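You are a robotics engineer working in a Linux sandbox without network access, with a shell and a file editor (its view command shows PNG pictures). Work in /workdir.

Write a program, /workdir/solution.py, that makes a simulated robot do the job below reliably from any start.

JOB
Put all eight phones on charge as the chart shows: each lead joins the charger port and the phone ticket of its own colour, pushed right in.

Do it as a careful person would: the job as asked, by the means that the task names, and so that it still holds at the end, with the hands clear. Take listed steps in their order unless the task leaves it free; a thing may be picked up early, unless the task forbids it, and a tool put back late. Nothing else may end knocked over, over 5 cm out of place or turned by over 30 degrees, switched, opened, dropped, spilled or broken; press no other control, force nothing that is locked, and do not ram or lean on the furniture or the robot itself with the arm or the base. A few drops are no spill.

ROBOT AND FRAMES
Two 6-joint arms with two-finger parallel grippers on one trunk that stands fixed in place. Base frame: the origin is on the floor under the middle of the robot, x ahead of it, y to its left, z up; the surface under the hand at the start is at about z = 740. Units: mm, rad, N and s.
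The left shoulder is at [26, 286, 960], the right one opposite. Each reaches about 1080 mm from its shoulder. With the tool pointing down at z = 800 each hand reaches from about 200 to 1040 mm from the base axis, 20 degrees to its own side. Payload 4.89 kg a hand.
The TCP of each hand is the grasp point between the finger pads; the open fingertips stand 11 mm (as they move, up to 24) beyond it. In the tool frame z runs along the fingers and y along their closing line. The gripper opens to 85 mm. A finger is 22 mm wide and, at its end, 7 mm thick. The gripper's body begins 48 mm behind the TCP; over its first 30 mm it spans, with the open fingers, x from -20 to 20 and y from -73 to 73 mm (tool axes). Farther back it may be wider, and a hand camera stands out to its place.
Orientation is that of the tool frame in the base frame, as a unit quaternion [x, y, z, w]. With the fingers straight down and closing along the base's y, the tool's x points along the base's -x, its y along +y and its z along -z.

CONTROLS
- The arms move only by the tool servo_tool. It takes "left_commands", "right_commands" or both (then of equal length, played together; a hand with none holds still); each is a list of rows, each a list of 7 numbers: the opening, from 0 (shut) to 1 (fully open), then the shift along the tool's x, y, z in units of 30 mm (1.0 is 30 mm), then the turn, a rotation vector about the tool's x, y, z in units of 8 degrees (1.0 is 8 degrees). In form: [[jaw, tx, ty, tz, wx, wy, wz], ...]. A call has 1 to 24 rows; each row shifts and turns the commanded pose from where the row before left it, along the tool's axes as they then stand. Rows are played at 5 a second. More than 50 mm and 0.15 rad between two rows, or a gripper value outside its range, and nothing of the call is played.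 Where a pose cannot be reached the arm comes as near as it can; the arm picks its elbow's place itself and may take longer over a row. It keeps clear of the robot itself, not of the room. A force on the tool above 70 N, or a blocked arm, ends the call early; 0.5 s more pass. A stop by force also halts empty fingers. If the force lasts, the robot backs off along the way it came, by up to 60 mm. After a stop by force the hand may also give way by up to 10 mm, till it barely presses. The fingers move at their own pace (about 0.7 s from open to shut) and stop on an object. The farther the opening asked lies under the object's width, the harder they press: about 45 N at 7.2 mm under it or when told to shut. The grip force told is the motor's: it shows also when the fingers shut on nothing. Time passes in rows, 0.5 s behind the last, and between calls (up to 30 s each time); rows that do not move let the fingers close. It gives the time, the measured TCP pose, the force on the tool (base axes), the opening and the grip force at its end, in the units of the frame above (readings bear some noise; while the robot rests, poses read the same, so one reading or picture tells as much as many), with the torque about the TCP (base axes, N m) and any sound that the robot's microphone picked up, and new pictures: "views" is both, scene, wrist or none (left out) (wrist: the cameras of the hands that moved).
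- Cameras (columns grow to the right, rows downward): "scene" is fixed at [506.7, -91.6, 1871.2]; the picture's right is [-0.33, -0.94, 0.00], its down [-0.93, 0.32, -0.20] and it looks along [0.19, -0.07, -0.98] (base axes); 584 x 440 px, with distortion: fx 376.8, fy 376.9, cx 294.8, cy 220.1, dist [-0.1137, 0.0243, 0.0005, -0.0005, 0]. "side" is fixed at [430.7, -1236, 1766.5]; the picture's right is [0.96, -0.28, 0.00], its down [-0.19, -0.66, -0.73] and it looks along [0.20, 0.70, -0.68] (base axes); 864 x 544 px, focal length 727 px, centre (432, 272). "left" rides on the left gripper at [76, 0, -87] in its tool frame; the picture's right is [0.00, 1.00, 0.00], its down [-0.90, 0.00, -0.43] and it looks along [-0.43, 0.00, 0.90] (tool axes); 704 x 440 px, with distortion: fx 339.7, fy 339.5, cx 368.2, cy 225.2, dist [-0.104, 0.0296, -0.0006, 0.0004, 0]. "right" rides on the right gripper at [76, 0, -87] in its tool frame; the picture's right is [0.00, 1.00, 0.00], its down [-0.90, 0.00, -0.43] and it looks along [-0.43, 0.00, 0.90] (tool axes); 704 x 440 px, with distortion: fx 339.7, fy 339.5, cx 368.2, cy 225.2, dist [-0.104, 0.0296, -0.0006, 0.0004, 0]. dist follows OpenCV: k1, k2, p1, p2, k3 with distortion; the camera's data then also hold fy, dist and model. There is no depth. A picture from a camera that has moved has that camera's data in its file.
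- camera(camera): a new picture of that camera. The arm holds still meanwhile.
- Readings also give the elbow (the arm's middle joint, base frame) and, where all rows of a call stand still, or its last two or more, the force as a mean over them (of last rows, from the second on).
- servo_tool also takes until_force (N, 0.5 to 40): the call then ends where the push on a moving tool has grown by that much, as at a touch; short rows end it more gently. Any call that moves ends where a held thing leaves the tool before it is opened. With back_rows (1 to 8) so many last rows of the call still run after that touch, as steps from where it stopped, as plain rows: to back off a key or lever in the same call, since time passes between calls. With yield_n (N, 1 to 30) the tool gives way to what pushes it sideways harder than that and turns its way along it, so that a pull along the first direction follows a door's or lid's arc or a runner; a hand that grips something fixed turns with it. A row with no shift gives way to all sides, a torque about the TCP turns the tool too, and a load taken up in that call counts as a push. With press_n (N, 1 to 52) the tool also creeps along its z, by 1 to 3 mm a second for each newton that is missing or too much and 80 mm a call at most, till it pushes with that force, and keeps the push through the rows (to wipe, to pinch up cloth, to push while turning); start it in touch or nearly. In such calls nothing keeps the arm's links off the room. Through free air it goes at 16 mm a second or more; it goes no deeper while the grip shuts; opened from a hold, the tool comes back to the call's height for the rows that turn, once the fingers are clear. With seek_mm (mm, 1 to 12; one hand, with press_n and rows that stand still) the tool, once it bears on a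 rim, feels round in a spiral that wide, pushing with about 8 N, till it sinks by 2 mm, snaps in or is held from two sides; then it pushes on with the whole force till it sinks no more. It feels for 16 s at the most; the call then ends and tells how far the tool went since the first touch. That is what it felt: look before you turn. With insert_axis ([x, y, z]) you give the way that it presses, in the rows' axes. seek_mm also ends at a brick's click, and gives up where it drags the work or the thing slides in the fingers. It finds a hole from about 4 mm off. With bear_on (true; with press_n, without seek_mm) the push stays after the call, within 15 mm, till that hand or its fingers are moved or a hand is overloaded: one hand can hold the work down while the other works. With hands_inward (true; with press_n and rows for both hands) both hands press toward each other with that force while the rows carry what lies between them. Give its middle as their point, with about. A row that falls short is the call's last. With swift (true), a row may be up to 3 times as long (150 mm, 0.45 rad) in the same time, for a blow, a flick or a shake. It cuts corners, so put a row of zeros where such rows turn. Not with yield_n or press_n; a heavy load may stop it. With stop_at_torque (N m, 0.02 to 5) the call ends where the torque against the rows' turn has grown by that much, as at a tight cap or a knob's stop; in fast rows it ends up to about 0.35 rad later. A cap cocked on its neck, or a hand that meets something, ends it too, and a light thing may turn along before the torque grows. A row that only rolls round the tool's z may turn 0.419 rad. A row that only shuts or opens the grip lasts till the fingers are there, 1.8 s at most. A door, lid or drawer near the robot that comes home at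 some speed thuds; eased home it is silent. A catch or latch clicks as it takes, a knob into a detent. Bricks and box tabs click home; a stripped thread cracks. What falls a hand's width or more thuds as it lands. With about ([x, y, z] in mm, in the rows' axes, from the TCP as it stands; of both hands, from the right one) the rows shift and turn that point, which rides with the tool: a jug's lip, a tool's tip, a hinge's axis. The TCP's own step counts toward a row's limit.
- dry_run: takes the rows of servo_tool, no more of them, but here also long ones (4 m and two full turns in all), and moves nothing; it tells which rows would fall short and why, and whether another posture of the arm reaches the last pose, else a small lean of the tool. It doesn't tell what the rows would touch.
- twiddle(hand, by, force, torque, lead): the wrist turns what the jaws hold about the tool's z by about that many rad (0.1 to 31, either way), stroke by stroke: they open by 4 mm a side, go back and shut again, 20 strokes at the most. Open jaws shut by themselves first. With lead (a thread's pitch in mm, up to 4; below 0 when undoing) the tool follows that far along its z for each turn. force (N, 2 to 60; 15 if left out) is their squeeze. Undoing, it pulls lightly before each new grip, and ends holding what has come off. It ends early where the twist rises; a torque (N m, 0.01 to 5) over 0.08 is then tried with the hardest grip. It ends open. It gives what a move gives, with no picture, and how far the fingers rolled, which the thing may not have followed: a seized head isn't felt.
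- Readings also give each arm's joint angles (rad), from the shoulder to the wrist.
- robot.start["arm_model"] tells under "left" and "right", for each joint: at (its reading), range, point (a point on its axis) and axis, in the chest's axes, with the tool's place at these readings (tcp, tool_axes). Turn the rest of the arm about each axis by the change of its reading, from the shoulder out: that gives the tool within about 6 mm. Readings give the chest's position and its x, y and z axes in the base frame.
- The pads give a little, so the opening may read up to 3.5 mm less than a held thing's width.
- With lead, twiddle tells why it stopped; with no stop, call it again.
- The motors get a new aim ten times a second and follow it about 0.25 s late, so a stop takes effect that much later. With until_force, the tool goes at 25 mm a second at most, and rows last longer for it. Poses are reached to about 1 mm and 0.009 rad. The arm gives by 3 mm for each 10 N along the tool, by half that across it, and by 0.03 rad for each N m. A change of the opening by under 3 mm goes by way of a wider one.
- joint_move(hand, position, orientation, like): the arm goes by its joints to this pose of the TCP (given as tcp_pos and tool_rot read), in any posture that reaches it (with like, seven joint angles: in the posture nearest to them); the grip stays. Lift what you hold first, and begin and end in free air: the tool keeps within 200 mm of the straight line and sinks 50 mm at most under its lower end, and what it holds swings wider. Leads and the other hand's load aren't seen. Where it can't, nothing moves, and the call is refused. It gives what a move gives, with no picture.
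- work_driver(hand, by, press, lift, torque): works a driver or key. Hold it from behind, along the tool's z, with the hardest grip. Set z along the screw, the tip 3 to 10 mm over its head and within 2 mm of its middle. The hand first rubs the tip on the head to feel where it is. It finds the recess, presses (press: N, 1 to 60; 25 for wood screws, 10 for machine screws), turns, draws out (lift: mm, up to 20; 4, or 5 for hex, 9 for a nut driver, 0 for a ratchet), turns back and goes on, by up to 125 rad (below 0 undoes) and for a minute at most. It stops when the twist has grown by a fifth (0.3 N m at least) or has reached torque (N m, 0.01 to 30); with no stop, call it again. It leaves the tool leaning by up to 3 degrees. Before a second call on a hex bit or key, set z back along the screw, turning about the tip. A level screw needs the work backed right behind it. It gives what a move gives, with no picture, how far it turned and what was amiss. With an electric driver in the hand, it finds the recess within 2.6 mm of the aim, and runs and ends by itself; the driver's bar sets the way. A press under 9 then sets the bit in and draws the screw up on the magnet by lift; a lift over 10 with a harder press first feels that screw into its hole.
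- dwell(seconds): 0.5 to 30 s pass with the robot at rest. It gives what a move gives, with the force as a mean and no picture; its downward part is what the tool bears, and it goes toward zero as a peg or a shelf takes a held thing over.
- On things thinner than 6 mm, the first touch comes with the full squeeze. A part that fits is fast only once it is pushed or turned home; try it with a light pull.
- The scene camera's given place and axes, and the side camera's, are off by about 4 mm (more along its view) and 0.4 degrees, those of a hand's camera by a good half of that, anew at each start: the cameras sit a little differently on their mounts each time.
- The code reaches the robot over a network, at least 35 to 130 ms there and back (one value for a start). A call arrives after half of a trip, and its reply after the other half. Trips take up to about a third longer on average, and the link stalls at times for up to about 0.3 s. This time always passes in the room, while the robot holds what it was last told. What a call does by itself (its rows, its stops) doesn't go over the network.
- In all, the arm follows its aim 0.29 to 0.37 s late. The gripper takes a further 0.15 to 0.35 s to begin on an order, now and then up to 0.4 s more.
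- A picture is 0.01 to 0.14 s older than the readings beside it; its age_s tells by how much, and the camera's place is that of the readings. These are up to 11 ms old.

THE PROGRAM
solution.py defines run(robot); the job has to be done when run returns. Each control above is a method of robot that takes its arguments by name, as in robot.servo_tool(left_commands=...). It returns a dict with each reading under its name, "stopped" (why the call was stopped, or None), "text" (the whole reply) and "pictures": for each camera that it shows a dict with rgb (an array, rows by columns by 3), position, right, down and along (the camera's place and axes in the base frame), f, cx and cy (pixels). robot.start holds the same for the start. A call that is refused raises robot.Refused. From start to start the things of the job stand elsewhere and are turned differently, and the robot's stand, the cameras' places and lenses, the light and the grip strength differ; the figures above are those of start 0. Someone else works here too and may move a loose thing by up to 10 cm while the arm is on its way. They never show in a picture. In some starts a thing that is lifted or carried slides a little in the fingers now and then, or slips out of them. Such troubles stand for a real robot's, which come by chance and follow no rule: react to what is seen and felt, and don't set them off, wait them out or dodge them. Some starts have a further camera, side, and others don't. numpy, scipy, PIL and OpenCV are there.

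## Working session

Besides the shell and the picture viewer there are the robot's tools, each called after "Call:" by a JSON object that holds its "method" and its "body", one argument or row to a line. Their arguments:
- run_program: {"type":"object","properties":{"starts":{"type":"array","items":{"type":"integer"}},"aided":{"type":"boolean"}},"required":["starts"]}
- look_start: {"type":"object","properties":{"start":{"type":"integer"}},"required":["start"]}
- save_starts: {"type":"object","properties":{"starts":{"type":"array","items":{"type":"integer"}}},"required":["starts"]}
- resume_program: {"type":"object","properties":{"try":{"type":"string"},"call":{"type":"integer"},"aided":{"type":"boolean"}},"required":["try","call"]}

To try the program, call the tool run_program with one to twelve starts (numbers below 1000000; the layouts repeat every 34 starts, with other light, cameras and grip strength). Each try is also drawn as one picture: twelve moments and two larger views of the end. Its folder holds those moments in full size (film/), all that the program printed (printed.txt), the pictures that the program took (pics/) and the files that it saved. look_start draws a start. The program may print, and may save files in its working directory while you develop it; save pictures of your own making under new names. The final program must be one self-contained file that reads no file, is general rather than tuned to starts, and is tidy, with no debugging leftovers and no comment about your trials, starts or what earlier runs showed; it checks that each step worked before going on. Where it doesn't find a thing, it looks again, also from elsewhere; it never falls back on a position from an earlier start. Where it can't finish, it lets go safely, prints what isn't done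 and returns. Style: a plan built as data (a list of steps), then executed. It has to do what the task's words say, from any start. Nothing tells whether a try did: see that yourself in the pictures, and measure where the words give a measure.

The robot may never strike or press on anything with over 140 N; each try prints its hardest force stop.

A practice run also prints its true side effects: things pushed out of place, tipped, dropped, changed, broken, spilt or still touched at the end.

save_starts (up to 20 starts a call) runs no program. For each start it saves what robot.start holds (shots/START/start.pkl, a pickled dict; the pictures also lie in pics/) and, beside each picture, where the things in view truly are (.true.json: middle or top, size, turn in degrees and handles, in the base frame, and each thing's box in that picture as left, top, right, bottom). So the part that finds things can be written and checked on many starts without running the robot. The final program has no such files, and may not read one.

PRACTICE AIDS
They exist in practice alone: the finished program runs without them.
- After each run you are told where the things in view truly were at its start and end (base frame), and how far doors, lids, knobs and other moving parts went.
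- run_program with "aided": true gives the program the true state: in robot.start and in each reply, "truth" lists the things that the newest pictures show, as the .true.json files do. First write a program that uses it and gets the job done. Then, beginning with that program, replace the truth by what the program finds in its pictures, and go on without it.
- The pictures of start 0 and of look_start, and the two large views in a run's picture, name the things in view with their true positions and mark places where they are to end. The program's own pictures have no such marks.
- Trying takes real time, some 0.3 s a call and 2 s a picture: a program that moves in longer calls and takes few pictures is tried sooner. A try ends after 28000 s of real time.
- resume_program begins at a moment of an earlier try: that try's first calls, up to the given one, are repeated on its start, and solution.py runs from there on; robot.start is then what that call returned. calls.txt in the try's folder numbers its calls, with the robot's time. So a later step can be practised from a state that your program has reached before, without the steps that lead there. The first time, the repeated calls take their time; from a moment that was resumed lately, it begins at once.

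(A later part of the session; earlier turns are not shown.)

View /workdir/tmp/a.png

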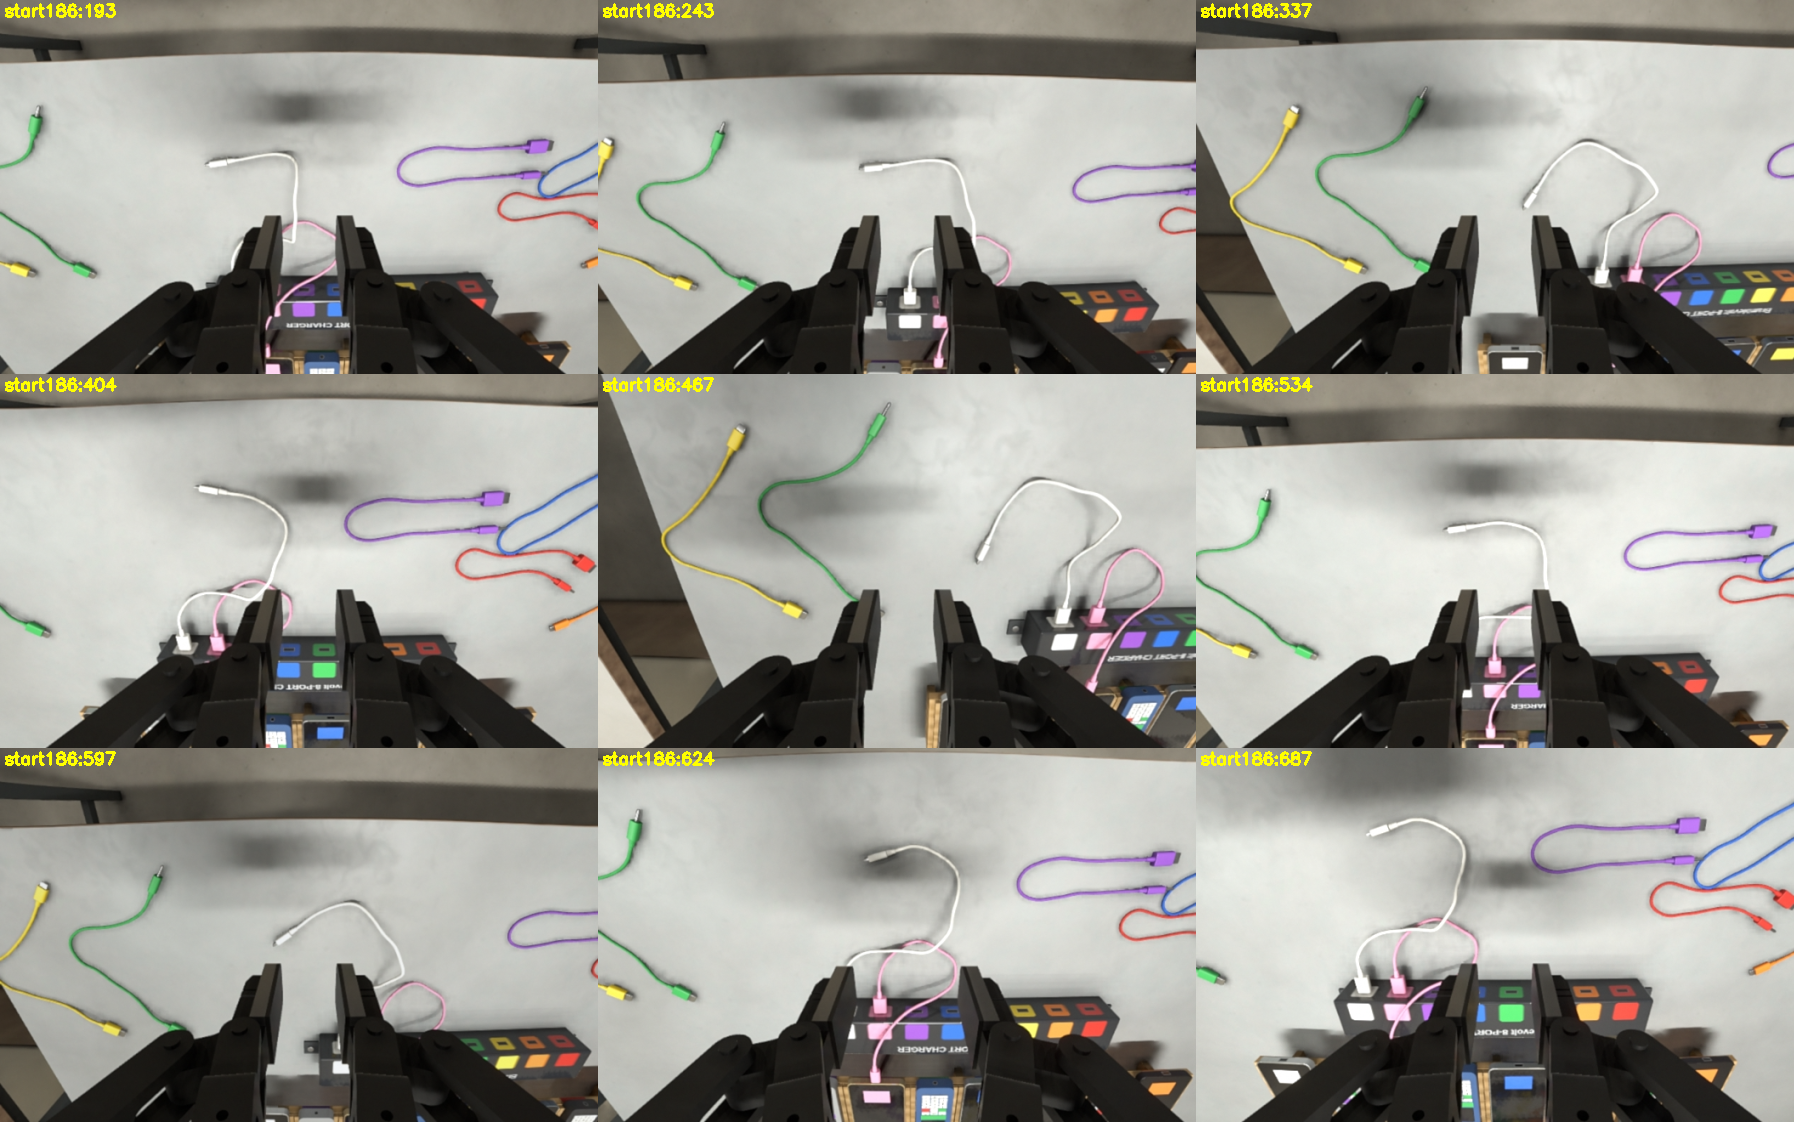

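```bash
cd /workdir && ls && wc -l dev/p*.py && cat dev/p2_plug.py
```

```text
build.sh
data
dev
mk.sh
old
pics
runs
shots
solution.py
start0
tmp
  369 dev/p1_base.py
  356 dev/p2_plug.py
   59 dev/p3_phone.py
  169 dev/p4_arm.py
  851 dev/p5_job.py
 1804 total


# ---------------------------------------------------------------- the plugs
# A plug's pose is (x, y, z, heading, lean, roll) of the middle of its body's front face.

def ring(x, width, thick, corner):
    """Points round a rounded rectangle across a plug's axis."""
    turn = np.radians((np.arange(4)[:, None] * 90 + np.arange(0, 91, 30)).ravel())
    quarter = np.repeat([[1, 1], [-1, 1], [-1, -1], [1, -1]], 4, 0)
    points = quarter * [width / 2 - corner, thick / 2 - corner] + corner * np.c_[np.cos(turn), np.sin(turn)]
    return np.c_[np.full(len(points), x), points]


def solids(kind):
    """Corner points of a plug's body and of its sleeve."""
    shape = SHAPES[kind]
    length, wide, narrow = SLEEVE
    body = [ring(x, shape.width, shape.thick, shape.corner) for x in (-0.2, 0.2 - shape.length)]
    sleeve = [ring(-shape.length - back, 2 * radius, 2 * radius, radius) for back, radius in ((0, wide), (length, narrow))]
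    return np.vstack(body), np.vstack(sleeve)


def placed(pose, points):
    return np.asarray(points, float) @ attitude(*pose[3:6]).T + pose[:3]


def outline(view, kind, pose, spacing=1.2):
    """Points (in the plug's axes) on the plug's outline in a picture, and its normals there."""
    hulls = []
    for corners in solids(kind):
        pixels = view.project(placed(pose, corners)).astype(np.float32)
        order = cv2.convexHull(pixels, returnPoints=False).ravel()
        hulls.append((corners[order], pixels[order]))
    points, normals = [], []
    for index, (corners, pixels) in enumerate(hulls):
        ahead = np.roll(np.arange(len(corners)), -1)
        run = np.r_[0, np.cumsum(np.linalg.norm(pixels[ahead] - pixels, axis=1))]
        apart = spacing * view.focal[0] / np.linalg.norm(pose[:3] - view.place)
        at = np.arange(0, run[-1], max(apart, run[-1] / 200))
        edge = np.searchsorted(run, at, "right") - 1
        part = ((at - run[edge]) / np.maximum(np.diff(run)[edge], 1e-6))[:, None]
        on = corners[edge] * (1 - part) + corners[ahead][edge] * part
        seen = pixels[edge] * (1 - part) + pixels[ahead][edge] * part
        normal = unit(pixels[ahead] - pixels)[edge][:, ::-1] * [1, -1]
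        normal *= np.sign(((seen - pixels.mean(0)) * normal).sum(1))[:, None]
        free = np.array([cv2.pointPolygonTest(hulls[1 - index][1], (float(u), float(v)), True) < -0.6 * apart
                         for u, v in seen], bool)
        free &= on[:, 0] > 0.3 - SHAPES[kind].length - SLEEVE[0]
        points.append(on[free])
        normals.append(normal[free])
    return np.vstack(points), np.vstack(normals)


def edge_strength(fall):
    return np.clip((fall - 0.008) / 0.03, 0.0, 1.0)


def fit_plug(views, colour, kind, start, spread, reaches=(4.0, 2.5, 1.5), table=None, front=0.0):
    """Fits a plug's pose to its outline in the pictures; gives the pose and the share of the outline that agrees.

    spread tells how far the pose may be from start, along the plug's own axes. So many mm of its front are left out.
    """
    pose = start = np.array(start, float)
    axes, body = attitude(*start[3:]), solids(kind)[0]
    for reach in reaches:
        found, count = [], 0
        for view in views:
            points, normals = outline(view, kind, pose)
            points, normals = (part[points[:, 0] < -front] for part in (points, normals))
            pixels = view.project(placed(pose, points))
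            offset, fall = falling_edges(view.signal(colour), pixels, normals, reach)
            weight = edge_strength(fall) * (np.abs(offset) < reach) * view.inside(pixels)
            found.append((view, points, pixels + offset[:, None] * normals, normals, weight))
            count += view.inside(pixels).sum()

        def gaps(x):
            return [((view.project(placed(x, points)) - target) * normals).sum(1) for view, points, target, normals, _ in found]

        def misfit(x):
            scale = max(0.5, reach / 3)
            soft = [0.8 * weight * np.sign(gap) * scale * np.sqrt(np.log1p((gap / scale) ** 2))
                    for gap, (*_, weight) in zip(gaps(x), found)]
            prior = np.r_[(x[:3] - start[:3]) @ axes, x[3:] - start[3:]] / spread
            resting = []
            if table is not None:
                lift = placed(x, body)[:, 2].min() - table
                resting = [4 * lift if lift < 0 else np.sqrt(2 * np.log1p((lift / 0.4) ** 2))]
            return np.concatenate(soft + [prior, resting])

        pose = least_squares(misfit, pose, x_scale=[1, 1, 1, 3, 3, 6], diff_step=None, max_nfev=12).x
    agree = sum((weight * (np.abs(gap) < 1.0)).sum() for gap, (*_, weight) in zip(gaps(pose), found))
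    return pose, agree / max(count, 20)


def silhouette_kernel(kind, heading, slope, size):
    """A lying plug as it shows on a map of 1 mm cells, and the length of its outline."""
    shape, fine = SHAPES[kind], 4
    kernel = np.zeros((size * fine, size * fine), np.uint8)
    back = -shape.length - SLEEVE[0]
    cable = np.vstack([ring(x, 2 * CABLE_RADIUS, 2 * CABLE_RADIUS, CABLE_RADIUS) for x in (back, back - 4)])
    for corners in (*solids(kind), cable):
        points = (corners + [shape.length / 2, 0, 0]) @ attitude(heading).T
        cells = (points[:, :2] + points[:, 2:] * slope + size / 2) * fine - 0.5
        cv2.fillConvexPoly(kernel, cv2.convexHull(np.round(cells[:, ::-1]).astype(np.int32)), 255)
    length = cv2.arcLength(cv2.findContours(kernel, cv2.RETR_EXTERNAL, cv2.CHAIN_APPROX_TC89_L1)[0][0], True) / fine
    return cv2.resize(kernel.astype(np.float32) / 255, (size, size), interpolation=cv2.INTER_AREA), length


def best_lie(view, colour, kind, spot):
    """The pose of a lying plug near the spot whose outline best follows the picture's edges, and its score."""
    size, slack = 61, 11
    half = size // 2 + slack
    grid = level_grid((spot[0] - half, spot[0] + half + 0.5), (spot[1] - half, spot[1] + half + 0.5), spot[2], 1.0)
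    signal = cv2.GaussianBlur(sample(view.signal(colour), view.project(grid)), (0, 0), 0.7)
    down, across = np.gradient(signal)
    steep = np.hypot(down, across) + 1e-6
    edge = edge_strength(steep * 0.7) / steep
    outflow = -(np.gradient(down * edge, axis=0) + np.gradient(across * edge, axis=1)).astype(np.float32)
    slope = (spot[:2] - view.place[:2]) / (view.place[2] - spot[2])
    best = (-1.0, None)
    for heading in range(-180, 180, 9):
        kernel, length = silhouette_kernel(kind, heading, slope, size)
        _, score, _, (column, row) = cv2.minMaxLoc(cv2.matchTemplate(outflow, kernel, cv2.TM_CCORR) / length)
        if score > best[0]:
            middle = spot + [row - slack, column - slack, 0]
            best = (score, np.r_[middle + attitude(heading)[:, 0] * SHAPES[kind].length / 2, heading, 0.0, 0.0])
    return best[1], best[0]


def body_colours(view, kind, pose):
    """The mean likeness of the plug's body to each colour."""
    shape = SHAPES[kind]
    x, y = np.meshgrid(np.linspace(1 - shape.length, -1, 12), np.linspace(0.7 - shape.width / 2, shape.width / 2 - 0.7, 9))
    pixels = view.project(placed(pose, np.stack([x, y, np.zeros_like(x)], -1)))
    return {colour: float(sample(view.likeness(colour), pixels).mean()) for colour in COLOURS}


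def shows_colour(view, colour, kind, pose):
    shares = body_colours(view, kind, pose)
    if colour == "white":
        return shares.pop("white") > 0.4 and sum(shares.values()) < 0.22 and shares["pink"] < 0.1
    return shares[colour] > (0.2 if colour == "pink" else 0.6)


Sighting = namedtuple("Sighting", "pose score")


def middle_of(pose, kind):
    return placed(pose, [-SHAPES[kind].length / 2, 0, 0])


def resting_poses(site, kind, pose):
    """A plug at that place and heading as it lies flat and, unless it is round, as it stands on its edge."""
    shape = SHAPES[kind]
    return [np.r_[pose[:2], site.table + height / 2, pose[3], 0, roll]
            for height, roll in ((shape.thick, 0), (shape.width, 90))[:1 if kind == "round" else 2]]


def on_edge(pose):
    return abs(wrap(2 * pose[5])) > 100


def tilt_of(pose):
    """How far a plug is rolled from lying flat, or from standing on its edge."""
    return wrap(2 * pose[5] - 180 * on_edge(pose)) / 2


def upright_sides(kind, pose):
    """How far apart those sides of a plug are that stand upright."""
    return SHAPES[kind].thick if on_edge(pose) else SHAPES[kind].width


def open_table(view, site, grid):
    """Which points just over the table a picture shows well."""
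    local = site.to_local(grid)
    shown = view.inside(view.project(grid), 6) & (local[..., 0] > TABLE_FRONT - 45) & (local[..., 0] < 220)
    shown &= np.linalg.norm(grid - view.place, axis=-1) < min(560, 1.7 * (view.place[2] - site.table))
    shown &= (local[..., 0] < PHONE_FACE - 20) | (np.abs(local[..., 1]) > RACK_BOX[1, 1] + 25)
    return shown & ~site.hides(view.place, grid)


def spot_plugs(view, site, colour, kind, near=None, radius=400):
    """The plugs of that colour and kind that seem to lie on the table in a picture, the best first."""
    centre = view.place if near is None else near
    grid = level_grid(centre[0] + np.array([-radius, radius]), centre[1] + np.array([-radius, radius]), site.table + 4, 2.0)
    pixels = view.project(grid)
    bulk = cv2.GaussianBlur(sample(view.likeness(colour), pixels) * open_table(view, site, grid), (0, 0), 2.0)
    if colour == "white":
        level = sample(view.tones()[3], pixels)
        bulk *= level / (cv2.blur(level, (25, 25)) + 0.2)
    lies = []
    for _ in range(12 if colour == "white" else 6):
        _, height, _, (column, row) = cv2.minMaxLoc(bulk)
        if height < 0.35:
            break
        cv2.circle(bulk, (column, row), 8, 0.0, -1)
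        lies.append(Sighting(*best_lie(view, colour, kind, grid[row, column])))
    found = []
    for pose, score in sorted(lies, key=lambda lie: -lie.score)[:4]:
        new = all(np.linalg.norm(pose[:2] - other.pose[:2]) > 10 for other in found)
        if score > 0.35 and new and open_table(view, site, middle_of(pose, kind)):
            fits = []
            for start in resting_poses(site, kind, pose):
                if not fits or fits[0].score < 0.7:
                    fits.append(Sighting(*fit_plug([view], colour, kind, start, (4, 4, 0.5, 8, 3, 5), (2.5, 1.5))))
            pose, agree = max(fits, key=lambda fit: fit.score - 0.1 * on_edge(fit.pose))
            if shows_colour(view, colour, kind, pose):
                found.append(Sighting(pose, (score + agree) / 2))
    return sorted(found, key=lambda sighting: -sighting.score)


def raised_to_match(view, other, colour, kind, pose):
    """The pose, slid along the line of sight of one picture to where it fits the other best."""
    sight = view.place - middle_of(pose, kind)
    shifts = np.arange(0, 90, 1.0)[:, None] * sight / sight[2]
    points, normals = outline(other, kind, pose)
    pixels = other.project(placed(pose, points) + shifts[:, None])
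    fall = sample(other.signal(colour), pixels - 2 * normals) - sample(other.signal(colour), pixels + 2 * normals)
    score = np.clip(fall / 0.15, -0.5, 1.0).mean(1) - 0.001 * shifts[:, 2]
    return pose + np.r_[shifts[score.argmax()], 0, 0, 0]


def measure_plug(views, site, colour, kind, near, radius=45):
    """The pose in space of the plug near a spot, from two close pictures. It lies flat unless they show otherwise."""
    best = Sighting(None, 0.0)
    for view, other in (views, views[::-1]):
        for sighting in spot_plugs(view, site, colour, kind, near, radius)[:2]:
            starts = resting_poses(site, kind, sighting.pose)
            fits = [Sighting(*fit_plug(views, colour, kind, starts[0], (5, 5, 0.02, 10, 0.05, 0.05)))]
            for start in starts if fits[0].score < 0.85 else ():
                start = raised_to_match(view, other, colour, kind, start)
                pose, agree = fit_plug(views, colour, kind, start, (5, 5, 6, 10, 12, 20), (5.0, 3.5, 2.5, 1.5), site.table)
                fits.append(Sighting(pose * [1, 1, 1, 1, 1, kind != "round"], agree - 0.12))
            for fit in fits:
                if fit.score > best.score and any(shows_colour(each, colour, kind, fit.pose) for each in views):
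                    best = fit
            if best.score > 0.7:
                return best
    return best


def looks_seated(views, colour, kind, home):
    """Whether the pictures show a plug of that colour at that pose, neither drawn back from it nor askew.

    The plug's front doesn't count, for it blends with its own mirror image round the socket.
    """
    middle = middle_of(home, kind)
    views = sorted(views, key=lambda view: np.linalg.norm(view.place - middle))[:2]
    starts = [np.r_[placed(home, [-back, 0, 0]), home[3:]] for back in (0, 3.5, 7)]
    fits = [Sighting(*fit_plug(views, colour, kind, start, (4, 1, 0.3, 4, 0.5, 0.5), front=4.0)) for start in starts]
    pose, agree = max(fits, key=lambda fit: fit.score + 0.05 * (fit is fits[0]))
    back = (middle - middle_of(pose, kind)) @ attitude(home[3])[:, 0]
    share = max(body_colours(view, kind, pose)[colour] for view in views)
    log('inspect', colour, kind, back, agree, share, pose[3] - home[3])  #D
    true = back < (1.3 if kind == "usb" else 0.9) and abs(pose[3] - home[3]) < 3
    return share > 0.2 and agree > 0.2 and (true or agree < 0.4)


# ---------------------------------------------------------------- the cables

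def leads_through(views, points, colours=COLOURS, spared=None):
    """How surely a lead of those colours runs through each point: it has to show there in every picture.

    spared is the kind and pose of a plug that doesn't count.
    """
    seen = []
    for view in views:
        pixels, counts = view.project(points), view.on_table.copy()
        for corners in solids(spared[0]) if spared else ():
            hull = cv2.convexHull(np.round(view.project(placed(spared[1], corners))).astype(np.int32))
            cv2.polylines(cv2.fillConvexPoly(counts, hull, 0.0), [hull], True, 0.0, 5)
        seen.append([sample(view.likeness(colour) * counts, pixels) for colour in colours])
    return np.min(seen, 0).max(0)


def crowding(views, grid, spared=None):
    """How much lies at each point of a level grid, with the leads that hang over it counting less."""
    heights, weights = (0, 10, 19, 28, 37, 46, 55), (1.0, 0.4, 0.3, 0.3, 0.2, 0.2, 0.2)
    return sum(weight * leads_through(views, grid + height * UP, spared=spared) for height, weight in zip(heights, weights))


def cable_stretches(views, site, colour, near):
    """Poses on fairly straight and level stretches of a lead round a spot, heading toward that spot."""
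    found = []
    for height in np.arange(2.0, 75.0, 3.0):
        grid = level_grid(near[0] + np.array([-170, 130]), near[1] + np.array([-170, 170]), site.table + height, 1.5)
        points = grid[leads_through(views, grid, [colour]) > 0.5]
        found.append(points[~np.any([site.hides(view.place, points) for view in views], 0)])
    points = np.vstack(found)
    stretches = []
    for point in points[np.unique(np.round(points / 7), axis=0, return_index=True)[1]]:
        around = points[np.linalg.norm(points - point, axis=1) < 13]
        if len(around) < 20:
            continue
        middle = around.mean(0)
        spread, axes = np.linalg.eigh(np.cov(around.T * [[1], [1], [0.5]]))
        along = axes[:, 2] * np.sign(axes[:2, 2] @ (near - middle)[:2] + 1e-9)
        if spread[2] > 30 and spread[1] < 6 and abs(along[2]) < 0.3:
            stretches.append(np.r_[middle, np.degrees(np.arctan2(along[1], along[0])), 0, 0])
    return stretches


class TableMap:
    """Where the leads lie, as wide pictures show them. Places and poses are in the site's frame."""

    CELL = 2.0

    def __init__(self, site):
        self.site = site
        self.grid = level_grid((TABLE_FRONT + 5, 90.0), (-TABLE_SIDE, TABLE_SIDE), 3 - PORT_HEIGHT, self.CELL)
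        self.leads = {colour: np.zeros(self.grid.shape[:2], np.float32) for colour in COLOURS}

    def update(self, views):
        """Takes each place that the pictures show from the nearest of them, and drops stray specks of colour."""
        points, nearest = self.site.to_base(self.grid), np.full(self.grid.shape[:2], 1.6)
        for view in views:
            pixels = view.project(points)
            slant = np.linalg.norm(points - view.place, axis=-1) / (view.place[2] - self.site.table)
            shown = open_table(view, self.site, points) & (pixels[..., 1] < FINGER_ROW) & (slant < nearest)
            nearest[shown] = slant[shown]
            for colour, lead in self.leads.items():
                lead[shown] = sample(view.likeness(colour), pixels)[shown]
        for lead in self.leads.values():
            labels = cv2.connectedComponents(cv2.dilate((lead > 0.4).astype(np.uint8), disc(7)))[1]
            areas = np.bincount(labels.ravel(), (lead > 0.4).ravel())
            lead *= (areas > max(0.25 * areas.max(), 30))[labels]

    def course(self, colour):
        """The places that a lead runs through."""
        return self.grid[self.leads[colour] > 0.4]

    def at(self, image, places):
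        """The values of a map at an array of places."""
        return sample(image, (places[..., 1::-1] - self.grid[0, 0, 1::-1]) / self.CELL)

    def clutter(self, colours):
        """A map of how near those leads are: about 1 on a cable, and 0.1 at 40 mm from it."""
        leads = sum((self.leads[colour] for colour in colours), np.zeros(self.grid.shape[:2], np.float32))
        return 12 * cv2.GaussianBlur(leads, (0, 0), 18 / self.CELL)

    def area(self, colour, pose, x_range, y_range):
        """How many square mm of a lead lie within a rectangle at a pose."""
        return self.at(self.leads[colour], placed(pose, level_grid(x_range, y_range, 0.0, self.CELL))).sum() * self.CELL ** 2

    def bend_side(self, colour, plug):
        """1 if the lead comes back on the left of its plug, and -1 if on the right."""
        left, right = (self.area(colour, plug, (-80, 20), y_range) for y_range in ((12, 70), (-70, -12)))
        return 1.0 if left > right else -1.0

    def lies_over(self, upper, lower):
        """Whether one lead breaks the other's line."""
        places = self.grid[self.leads[upper] - self.leads[lower] > 0.6]
        if not len(places):
            return False
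        lines = np.array([np.outer([-11, -7, 7, 11], attitude(heading)[:, 0]) for heading in range(0, 180, 10)])
        return bool(self.at(self.leads[lower], places[:, None] + lines.reshape(-1, 3)).reshape(-1, 4).min(1).max() > 0.45)
```

```bash
cd /workdir && ls runs | tail -30 && ls runs/026_start186 | head && ls runs/026_start186/pics | wc -l
```

```text
023_start130
023_start131
023_start134
023_start73
023_start78
024_start137
024_start139
024_start141
024_start146
024_start147
024_start148
024_start149
024_start150
024_start152
024_start159
024_start164
024_start165
025_start165
026_start165
026_start171
026_start173
026_start175
026_start180
026_start181
026_start182
026_start183
026_start184
026_start186
026_start193
026_start198
calls.txt
film
film.png
log.pkl
log.txt
pics
printed.txt
solution.py
662
```

```bash
cd /workdir && cat dev/p5_job.py | sed -n 1,430p
```

```text
# ---------------------------------------------------------------- the job

# Hand poses (x, y, height, heading, lean) for pictures, in the site's frame.
CHARGER_VIEWS = {"left": ((-70, 230, 150, -50, 10), (30, 230, 135, -10, 30), (-60, 130, 135, 20, 25)),
                 "right": ((-60, 60, 135, -40, 10), (30, 110, 135, 0, 30), (30, -30, 135, 0, 30),
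                           (30, -200, 135, 0, 30), (-60, -120, 135, 45, 10))}
TABLE_VIEWS = ((-40, -380, 280), (-170, -400, 310), (-170, -130, 310), (-170, 130, 310), (-170, 400, 310), (-40, 380, 280))
FAR_VIEWS = ((-190, 600, 280), (-190, -600, 280), (20, 120, 280), (20, -120, 280))
PLUG_VIEWS = tuple((45, y, 175) for y in (235, 140, 45, -50, -145, -240))
SEARCH = ((0, 0), (0, 0), (0, 1.7), (0, -1.7), (1.7, 0), (-1.7, 0), (0, 3.4), (0, -3.4))   # sideways and up, at a socket
FRONT_GRIP = -6.0       # the fingers' middle behind the front face of a plug that is to be handed over
ENDS = ("charger", "phone")
OTHER_END = dict(zip(ENDS, ENDS[::-1]))

Load = namedtuple("Load", "arm hold colour end lay")    # a lead in a hand; lay is the pose that the plug had


class Job:
    """What is known of the table, and the moves that work on it."""

    def __init__(self, robot):
        self.robot = robot
        self.sounds = []
        self.arms = [Arm(robot, hand, self.sounds) for hand in HANDS]   # the one at work comes first
        self.site = self.map = None
        self.shifts = cycle((0, 35, -35))   # sideways, for each new look at the sockets
        self.sockets = {}       # this and the next eight go by plug, which is (colour, end)
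        self.expected = {}      # where it was last seen or left
        self.sighted = {}       # as the last survey showed it, and not yet looked for
        self.seated = set()
        self.silent = set()     # seated, but it didn't click
        self.doubtful = set()   # seated, but it doesn't look right in
        self.presses = Counter()    # how often it was pushed again since it was seated
        self.stuck = set()      # can't be taken where it lies
        self.missed = set()     # didn't find its socket
        self.sides = {}         # this and the rest go by colour; the side that the lead bends to
        self.landings = {colour: [] for colour in COLOURS}
        self.moves = Counter()
        self.setbacks = Counter()

    def loc(self, pose):  #D
        return None if pose is None else np.r_[self.site.to_local(pose[:3]) + [0, 0, 30], pose[3:]]  #D

    def unfinished(self):
        return [colour for colour in COLOURS if any((colour, end) not in self.seated for end in ENDS)]

    def loose(self):
        return [colour for colour in COLOURS if all((colour, end) not in self.seated for end in ENDS)]

    def heard(self, word, since=0):
        return any(word in sound for sound in self.sounds[since:])

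    def note_seated(self, colour, end):
        socket = self.sockets[colour, end]
        shape = SHAPES[socket.kind]
        half = np.array([0, shape.width / 2, shape.thick / 2])
        self.site.boxes[colour, end] = socket.place + np.array([[-shape.length - SLEEVE[0], 0, 0] - half, half])
        self.expected[colour, end] = self.site.to_base(socket.place)
        self.seated.add((colour, end))

    def note_unseated(self, colour, end):
        del self.site.boxes[colour, end]
        self.presses[colour, end] = 0
        for plugs in (self.seated, self.silent, self.doubtful):
            plugs.discard((colour, end))

    # ------------------------------------------------------------ getting about

    def partner(self, arm):
        return next(other for other in self.arms if other is not arm)

    def rest(self, arm):
        if np.linalg.norm(arm.pose[:3] - arm.rest[:3]) > 20:
            arm.travel(arm.rest, self.site.table + TRAVEL_HEIGHT)
        self.arms.sort(key=lambda each: each is arm)

    def travel(self, arm, pose):
        """Takes an empty hand to a pose, with the other one out of its way."""
        self.rest(self.partner(arm))
        arm.travel(pose, self.site.table + TRAVEL_HEIGHT)

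    def look_from(self, *place):
        """A picture by the arm at work, or by the other if that gets much nearer to the place."""
        pose = self.site.pose(*place)

        def shortfall(arm):
            return np.linalg.norm(arm.nearest(pose)[:2] - pose[:2]) + (0 if arm is self.arms[0] else 35)

        arm = min(self.arms, key=shortfall)
        self.travel(arm, pose)
        return arm.look()

    def home_of(self, socket):
        """The pose of a plug that is right in."""
        return np.r_[self.site.to_base(socket.place), self.site.heading, 0, 0]

    def held_at(self, hold, x, y, height, heading=0.0):
        """The hand's pose with the held plug at that place of the site."""
        return hand_for(self.site.pose(x, y, height, heading), hold)

    def where(self, load):
        """The held plug's x, y, height and heading in the site."""
        plug = plug_in_hand(load.arm.pose, load.hold)
        return np.r_[self.site.to_local(plug[:3]) + PORT_HEIGHT * UP, plug[3] - self.site.heading]

    def carry(self, load, *places, step=35.0, **options):
        load.arm.go(*[self.held_at(load.hold, *place) for place in places], step=step, **options)

    def lean_for(self, arm, socket):
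        """The least lean with which the arm gets a plug into the socket, or None."""
        home = self.home_of(socket._replace(place=socket.place + [6, 0, 0]))
        return next((lean for lean in (0, 6, 12, 18) if arm.reaches(raised(hand_for(home, hold_at(lean)), 15))), None)

    def awkwardness(self, arm, plug, socket):
        """How badly an arm is placed to get a plug to a socket; under 20 is no trouble."""
        lean = self.lean_for(self.partner(arm) if on_edge(plug) else arm, socket)
        hold = hold_at(lean_against(plug, 0), back=FRONT_GRIP) if on_edge(plug) else hold_at(lean_against(plug, lean or 0))
        pose = raised(arm.unwound(hand_for(plug, hold)), 40)
        short = np.abs(arm.nearest(pose) - pose)
        return 100 * short[:2].sum() + 2 * short[3] + (60 if lean is None else lean)

    def arm_to_take(self, plug, socket):
        return min(self.arms, key=lambda arm: self.awkwardness(arm, plug, socket))

    # ------------------------------------------------------------ looking

    def locate_charger(self):
        """Finds the charger roughly, from the first pictures or else from new ones."""
        pictures = self.robot.start["pictures"]
        table = self.robot.start["chest position"][2] - 220
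        site = spot_charger([View(pictures[name]) for name in ("left", "right", "scene")], table) if self.site is None else None
        self.site = Site(self.arms[0].shoulder[0] + 680, 0, table + PORT_HEIGHT, 0)
        site = site or spot_charger([self.look_from(40, y, 330) for y in (300, 0, -300)], table)
        if site is None:
            raise Trouble("the charger wasn't found")
        self.site = site

    def measure_sockets(self):
        """Measures the charger, the hands' cameras and the phones from close by."""
        views, shift = {}, next(self.shifts)
        for arm in sorted(self.arms, key=lambda each: each.hand):
            views[arm.hand] = []
            for x, y, *rest in CHARGER_VIEWS[arm.hand]:
                self.travel(arm, self.site.pose(x, y + shift, *rest))
                views[arm.hand].append(arm.look())
        site, mounts, agree = fit_charger(views, self.site)
        log('site', site.origin, site.heading, agree, mounts)  #D
        if agree < 0.5:
            raise Trouble("the charger's labels weren't seen clearly")
        phones = {}
        for colour in COLOURS:
            phones[colour] = find_phone(views["left"] + views["right"], site, colour, phones.values())
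        for arm in self.arms:
            arm.mount, arm.site = mounts[arm.hand], site
        for colour in COLOURS:
            self.sockets[colour, "charger"] = Socket(np.array([0.0, port_y(colour), 0.0]), "usb")
            self.sockets[colour, "phone"] = phones[colour]
        self.site, self.map = site, TableMap(site)

    def measure_phone(self, colour):
        """Measures one phone's socket anew."""
        self.missed.discard((colour, "phone"))
        socket = self.sockets[colour, "phone"]
        views = [self.look_from(30, socket.place[1] + aside, 135, 0, 30) for aside in (45, -45)]
        socket, contrast = fit_socket(views, self.site, socket, (8, 8, 1))
        log('refit', self.sockets[colour, "phone"].place, socket.place, contrast)  #D
        if contrast > 0.8:
            self.sockets[colour, "phone"] = socket

    def survey_leads(self):
        """Maps the leads, and notes where the USB plugs of the loose ones seem to lie."""
        views = [self.look_from(*place) for place in TABLE_VIEWS[::1 if self.arms[0].hand == "right" else -1]]
        self.map.update(views)
        for colour in self.loose():
            course = self.map.course(colour)
            middle = self.site.to_base(course.mean(0) if len(course) else np.zeros(3))
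            found = []
            for view in sorted(views, key=lambda view: np.linalg.norm(view.place - middle)):
                if all(sighting.score < 0.8 for sighting in found):
                    found += spot_plugs(view, self.site, colour, "usb")
            if found:
                sighting = self.sighted[colour, "charger"] = max(found, key=lambda each: each.score)
                self.sides.setdefault(colour, self.map.bend_side(colour, self.site.local_pose(sighting.pose)))
        log('survey', {c: np.r_[self.loc(s.pose)[[0, 1, 3]], s.score, self.sides[c]] for (c, _), s in self.sighted.items()})  #D

    def inspect_plugs(self):
        """Looks whether the seated plugs are all there and right in."""
        if self.heard("pop"):
            self.presses.clear()
        self.sounds.clear()
        views = [self.look_from(*place) for place in PLUG_VIEWS]
        self.doubtful = {plug for plug in self.seated
                         if not looks_seated(views, plug[0], self.sockets[plug].kind, self.home_of(self.sockets[plug]))}

    def sightings(self, colour, end):
        """Where the plug may be: where it was seen or left, then wherever new pictures show it."""
        kind = self.sockets[colour, end].kind
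        if (colour, end) in self.sighted:
            sighting = self.sighted.pop((colour, end))
            self.expected[colour, end] = sighting.pose[:3]
            yield sighting
        x, y, _ = self.site.to_local(self.expected.get((colour, end), self.site.to_base([-165, port_y(colour), 0])))
        places = sorted(TABLE_VIEWS + FAR_VIEWS, key=lambda place: np.hypot(place[0] - x, place[1] - y))
        places = places if colour in self.loose() else [(-40, y, 260)] + places[:2]
        for index, place in enumerate([(min(x, 0) + 15, y, 230)] + places):
            found = spot_plugs(self.look_from(*place), self.site, colour, kind)
            yield from [sighting for sighting in found[:2] if sighting.score > (0.45 if index < 2 else 0.55)]

    def is_other_end(self, views, colour, end, sighting):
        """Whether the lead's other plug explains a sighting better."""
        if sighting.score > 0.85 or colour not in self.loose():
            return False
        kind, middle = self.sockets[colour, OTHER_END[end]].kind, middle_of(sighting.pose, self.sockets[colour, end].kind)
        other = measure_plug(views, self.site, colour, kind, middle, 8)
        log('rival', self.loc(other.pose), other.score)  #D
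        return other.score > sighting.score and np.linalg.norm((middle_of(other.pose, kind) - middle)[:2]) < 8

    def find(self, colour, end):
        """Brings a hand over the plug; gives the plug's pose and the close pictures of it."""
        socket = self.sockets[colour, end]
        tried = []
        for rough in self.sightings(colour, end):
            near = middle_of(rough.pose, socket.kind)
            if sum(np.linalg.norm(near - other) < 12 for other in tried) > (rough.score > 0.7):
                continue
            tried.append(near)
            arm = self.arm_to_take(rough.pose, socket)
            arm.opening = SHAPES[socket.kind].width + 10
            above = arm.unwound(np.r_[near[:2], self.site.table + TRAVEL_HEIGHT, rough.pose[3], 0, 0])
            views = []
            for ahead, aside in ((0, 40), (12, -30)):
                self.travel(arm, np.r_[placed(above, [ahead, aside, 0]), above[3:]])
                views.append(arm.look())
            plug, agree = measure_plug(views, self.site, colour, socket.kind, near)
            log('sight', arm.hand, self.loc(rough.pose), rough.score, '->', self.loc(plug), agree)  #D
            if agree > 0.3 and self.is_other_end(views, colour, end, Sighting(plug, agree)):
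                continue
            if agree > 0.3:
                self.expected[colour, end] = plug[:3]
            if agree > 0.5:
                return plug, views
        raise Stuck("the plug wasn't found")

    # ------------------------------------------------------------ choosing
    # A lead that is lifted from under a finished one tears that out. So no lead is plugged in while
    # another lies where its loop will be; if there is no other way, one of them is set aside first.

    def in_loop(self, colour, places):
        """Which of the places lie where that lead's loop will be."""
        low, high = sorted(self.sockets[colour, end].place[1] for end in ENDS)
        return (places[..., 0] > -LOOP_ROOM[0]) & (np.abs(places[..., 1] - (low + high) / 2) < (high - low) / 2 + LOOP_ROOM[1])

    def blockers(self, colour, least=32):
        """The loose leads of which at least so many square mm lie where that lead's loop will be."""
        return {other for other in self.loose() if other != colour and self.moves[other] < 3
                and self.in_loop(colour, self.map.course(other)).sum() * self.map.CELL ** 2 > least}

    def staleness(self, colour, spot):
        """What speaks against a spot where a plug of that lead has been laid before."""
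        return sum(80 * np.exp(-np.sum((spot - earlier) ** 2) / 50 ** 2) for earlier in self.landings[colour])

    def landing_spots(self, colour):
        """Places (x, y) for the phone plug to land while the USB plug goes to its port.

        With them come their own costs, and what each other lead adds to these.
        """
        side, socket = self.sides.get(colour, 1.0), self.sockets[colour, "phone"]
        spots, costs = [], []
        for angle, reach in product(range(-50, 51, 5), STRETCH + np.array([-15, 0, 15])):
            way = attitude(180 - angle)[:2, 0]
            spot = [0, port_y(colour)] + reach * way
            if spot[0] > TABLE_FRONT + 38:
                plug = self.site.pose(*spot, 4, 180 - angle - (CURL - 15) * side)
                cost = self.awkwardness(self.arm_to_take(plug, socket), plug, socket)
                costs.append(cost + self.staleness(colour, spot) + 0.4 * abs(angle - 25 * side) + 0.3 * abs(reach - STRETCH))
                spots.append([spot, spot - 45 * way])
        spots = np.array(spots)
        added = {other: self.map.at(self.map.clutter([other]), spots) @ [150, 50] for other in self.loose() if other != colour}
        return spots[:, 0], np.array(costs), added

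    def lifting_cost(self, colour, other):
        """How much speaks against lifting a lead while another still lies there."""
        cost = 130 * self.map.lies_over(other, colour) + 15 * self.setbacks[colour]
        if (colour, "charger") in self.sighted:
            plug = self.site.local_pose(self.sighted[colour, "charger"].pose)
            cost += min(150, self.map.area(other, plug, (-32, -4), (-22, 22)))
        return cost

    def plugging_cost(self, colour, other):
        """How much a lead's loop will be in the way at another's port."""
        port, phone = port_y(colour), self.sockets[colour, "phone"].place[1]
        low, high = sorted((port, phone))
        return 20 * (low - 15 < port_y(other) < high + 15) + 15 * (abs(port_y(other) - phone) < 15)

    def order(self, colours):
        """The loose leads in the order in which they get least in each other's way, each with whether it is set aside."""
        pairs = [(colour, other) for colour in colours for other in colours if other != colour]
        lifting = {pair: self.lifting_cost(*pair) for pair in pairs}
        blockers = {colour: self.blockers(colour) for colour in colours}
        landing = {colour: self.landing_spots(colour)[1:] for colour in colours}

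        @cache
        def best(left):
            options = []
            for colour in sorted(left):
                others, (costs, added) = left - {colour}, landing[colour]
                aside = bool(blockers[colour] & others)
                cost, order = best(others)
                cost += sum(lifting[colour, other] for other in others)
                if aside:
                    cost += 110 + 200 * self.moves[colour]
                else:
                    cost += sum(self.plugging_cost(colour, other) for other in others)
                    cost += 0.6 * (sum((added[other] for other in others), costs).min() - costs.min())
                options.append((cost, ((colour, aside),) + order))
            return min(options, default=(0, ()))

        log('order', best(frozenset(colours)), {c[:3]: [] for c in ()}, {c + '<' + ','.join(sorted(o[:3] for o in b)) for c, b in blockers.items() if b}, [(a[:3], b[:3], int(v)) for (a, b), v in lifting.items() if v > 60])  #D
        return best(frozenset(colours))[1]

    def best_place(self, load, options):
        """The best of the options (cost, x, y, heading) where the held plug can be laid and then taken to its socket.

        Without any, it is the place where the plug lay.
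        """
        socket, best = self.sockets[load.colour, load.end], (np.inf, self.site.local_pose(load.lay)[[0, 1, 3]])
        for cost, x, y, heading in sorted(options):
            cost += self.staleness(load.colour, np.array([x, y]))
            if cost < best[0] and load.arm.attains(self.held_at(load.hold, x, y, 40, heading)):
                plugs = [self.site.pose(x, y, 4, heading + turn) + [0, 0, 0, 0, 0, load.lay[5]] for turn in (-20, 20)]
                awkward = max(self.awkwardness(self.arm_to_take(plug, socket), plug, socket) for plug in plugs)
                best = min(best, (cost + (awkward if awkward < 20 else 1000 + awkward), (x, y, heading)), key=lambda option: option[0])
        log('place', np.array(best[1]), float(best[0]))  #D
        self.landings[load.colour].append(np.array(best[1][:2]))
        return best[1]

    def clear_strip(self, load):
        """The place (x, y, heading) for the held end of a loose lead that is to lie in the open."""
        clutter = self.map.clutter([other for other in COLOURS if other != load.colour])
        side, options = self.sides.get(load.colour, 1.0), []
        for heading in range(-165, 166, 15):
            axes = attitude(heading)[:2, :2]
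            nears = level_grid((-235, 60), (-590, 591), 0.0, 20.0)[..., :2].reshape(-1, 2)
            courses = nears[:, None] + LAID * [1, side] @ axes.T
            x, y = courses[..., 0], np.abs(courses[..., 1])
            room = np.minimum(x - TABLE_FRONT, TABLE_SIDE - y) - [10, 45, 35, 10, -10, 10, 45, 55]
            loops = np.any([self.in_loop(colour, courses + [12, 0]) for colour in COLOURS], 0)
            costs = self.map.at(clutter, courses) @ [40, 150, 100, 50, 50, 50, 60, 100] + 8 * (y < 330).sum(1)
            costs += 0.05 * abs(heading - self.where(load)[3]) + 0.02 * y[:, 1]
            for index in np.flatnonzero((room > 0).all(1) & (x < 80).all(1) & ~loops.any(1)):
                over = nears[index] - axes @ [STRETCH + HANG[0], side * HANG[1]]
                if load.arm.attains(self.held_at(load.hold, *over, TOUCH_HEIGHT + 50, heading)):
                    options.append((costs[index], *nears[index], heading + SPRING * side))
        return self.best_place(load, options)

    def clear_spot(self, load):
        """The place (x, y, heading) for the held end of a lead that is fast at its other end."""
        clutter = self.map.clutter([other for other in COLOURS if other != load.colour])
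        anchor = self.sockets[load.colour, OTHER_END[load.end]].place[:2] - [57, 0]
        *lay, _, heading, _, _ = self.site.local_pose(load.lay)
        options = []
        for x, y, turn in product(np.arange(TABLE_FRONT + 43, -120, 20), anchor[1] + np.arange(-260, 261, 20), (0, 30, -30, 60, -60)):
            course = [x, y] - np.outer([0, 25, 57], attitude(heading + turn)[:2, 0])
            if 110 < np.linalg.norm(course[2] - anchor) < 230:
                cost = self.map.at(clutter, course) @ [100, 100, 30] + 0.2 * np.linalg.norm(course[0] - lay) + 0.3 * abs(turn)
                options.append((cost, x, y, heading + turn))
        return self.best_place(load, options)

    def way_down(self, view, colour):
        """How far beside a port the fingers best come down, to miss the cables that run over it."""
        grid = level_grid((-42, -4), (-28, 28.5), 20.0, 1.0)
        cables = leads_through([view], self.site.to_base(grid + [0, port_y(colour), 0]),
                               [other for other in COLOURS if other != colour])
        return min((0, 9, -9, 17, -17), key=lambda aside: cables[np.abs(grid[..., 1] - aside) < 17].sum() + abs(aside))

    # ------------------------------------------------------------ taking and leaving

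    def plan_grip(self, arm, plug, kind, views, least_lean, backs):
        """The hand's pose and opening that best keep the fingers clear of other leads, and how much is in their way."""
        half = upright_sides(kind, plug) / 2
        if not -35 < plug[4] < 25:
            raise Stuck("the plug stands askew")
        over_table = placed(plug, [-max(backs[0], 3), 0, 0])[2] - self.site.table
        grid = level_grid((-34, 20), (-26, 26.5), over_table - 2, 1.0)
        x, y = grid[..., 0], grid[..., 1]
        things = crowding(views, placed(np.r_[plug[:2], self.site.table, plug[3], 0, 0], grid), (kind, plug))
        lean = lean_against(plug, least_lean)
        best_roll, options = float(np.clip(tilt_of(plug) / (4 if on_edge(plug) else 2), -20, 20)), []
        for back, left, right, roll in product(backs, (5.0, 3.5, 2.5), (5.0, 3.5, 2.5), best_roll + np.array([0, 6, -6, 10, -10])):
            tilts = np.abs(np.sin(np.radians([plug[4] + lean, roll])))
            depth = min(6.0, over_table - 0.8 - tilts @ [FINGER_WIDTH / 2, half + max(left, right) + FINGER_THICK])
            wished = rolled(hand_for(plug, hold_at(lean, depth, back)), plug, roll)
            pose = np.r_[placed(wished, [0, (left - right) / 2, 0]), arm.nearest(wished)[3:]]
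            skew = FINGER_WIDTH / 2 * abs(np.sin(np.radians(pose[3] - wished[3])))
            opening = 2 * (half + skew) + left + right
            if arm.reaches(pose) and self.site.room_round(placed(pose, gripper_hull(opening))) > 2:
                outer = half + skew + FINGER_THICK + 1
                swept = (np.abs(x + back) <= FINGER_WIDTH / 2 + 1) & (np.abs(y) > half)
                crowd = things[swept & (y <= outer + left) & (y >= -outer - right)].sum()
                options.append((crowd + back - 2 * (left + right) + 5 * abs(roll - best_roll), pose, opening, crowd))
        if not options:
            raise Stuck("there is no room to grip the plug")
        return min(options, key=lambda option: option[0])[1:]

    def plan_pinch(self, views, colour, near):
        """The arm, pose and opening for pinching a lead's cable in a clear place not far from a spot."""
        centre = np.r_[near[:2], self.site.table + 2, 0, 0, 0]
        things = crowding(views, placed(centre, level_grid((-200, 200), (-200, 200), 0.0, 1.5)))
        options = []
        for stretch, skew in product(cable_stretches(views, self.site, colour, near), (0, 20, -20, 40, -40)):
            distance = np.linalg.norm(stretch[:2] - near[:2])
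            opening = 14 + FINGER_WIDTH * np.tan(np.radians(abs(skew)))
            pose = stretch + [0, 0, 0, skew, 0, 0]
            pose[2] = max(stretch[2] - 6, self.site.table + 0.6) + FINGER_REACH
            swept = level_grid((-12, 12.1), (-opening / 2 - 8, opening / 2 + 8.1), 0.0, 1.5)
            beside = np.abs(swept @ attitude(-skew)[:, 1]) > 4.5
            crowd = 2.25 * sample(things, (placed(pose, swept) - centre[:3] + 200)[..., 1::-1] / 1.5)[beside].sum()
            cost = 2 * crowd + abs(distance - 50) + abs(skew) + 2 * (stretch[2] - self.site.table)
            options.append((cost, pose, opening, crowd))
        for cost, pose, opening, crowd in sorted(options, key=lambda option: option[0]):
            if self.site.room_round(placed(pose, gripper_hull(opening))) > 3:
                for arm in self.arms:
                    pose = arm.unwound(pose)
                    if arm.attains(raised(pose, 30)):
                        log('pinch', arm.hand, self.loc(pose), opening, 'cost', cost, crowd, len(options))  #D
                        return arm, pose, opening
        raise Trouble("the cable can't be pinched")
```

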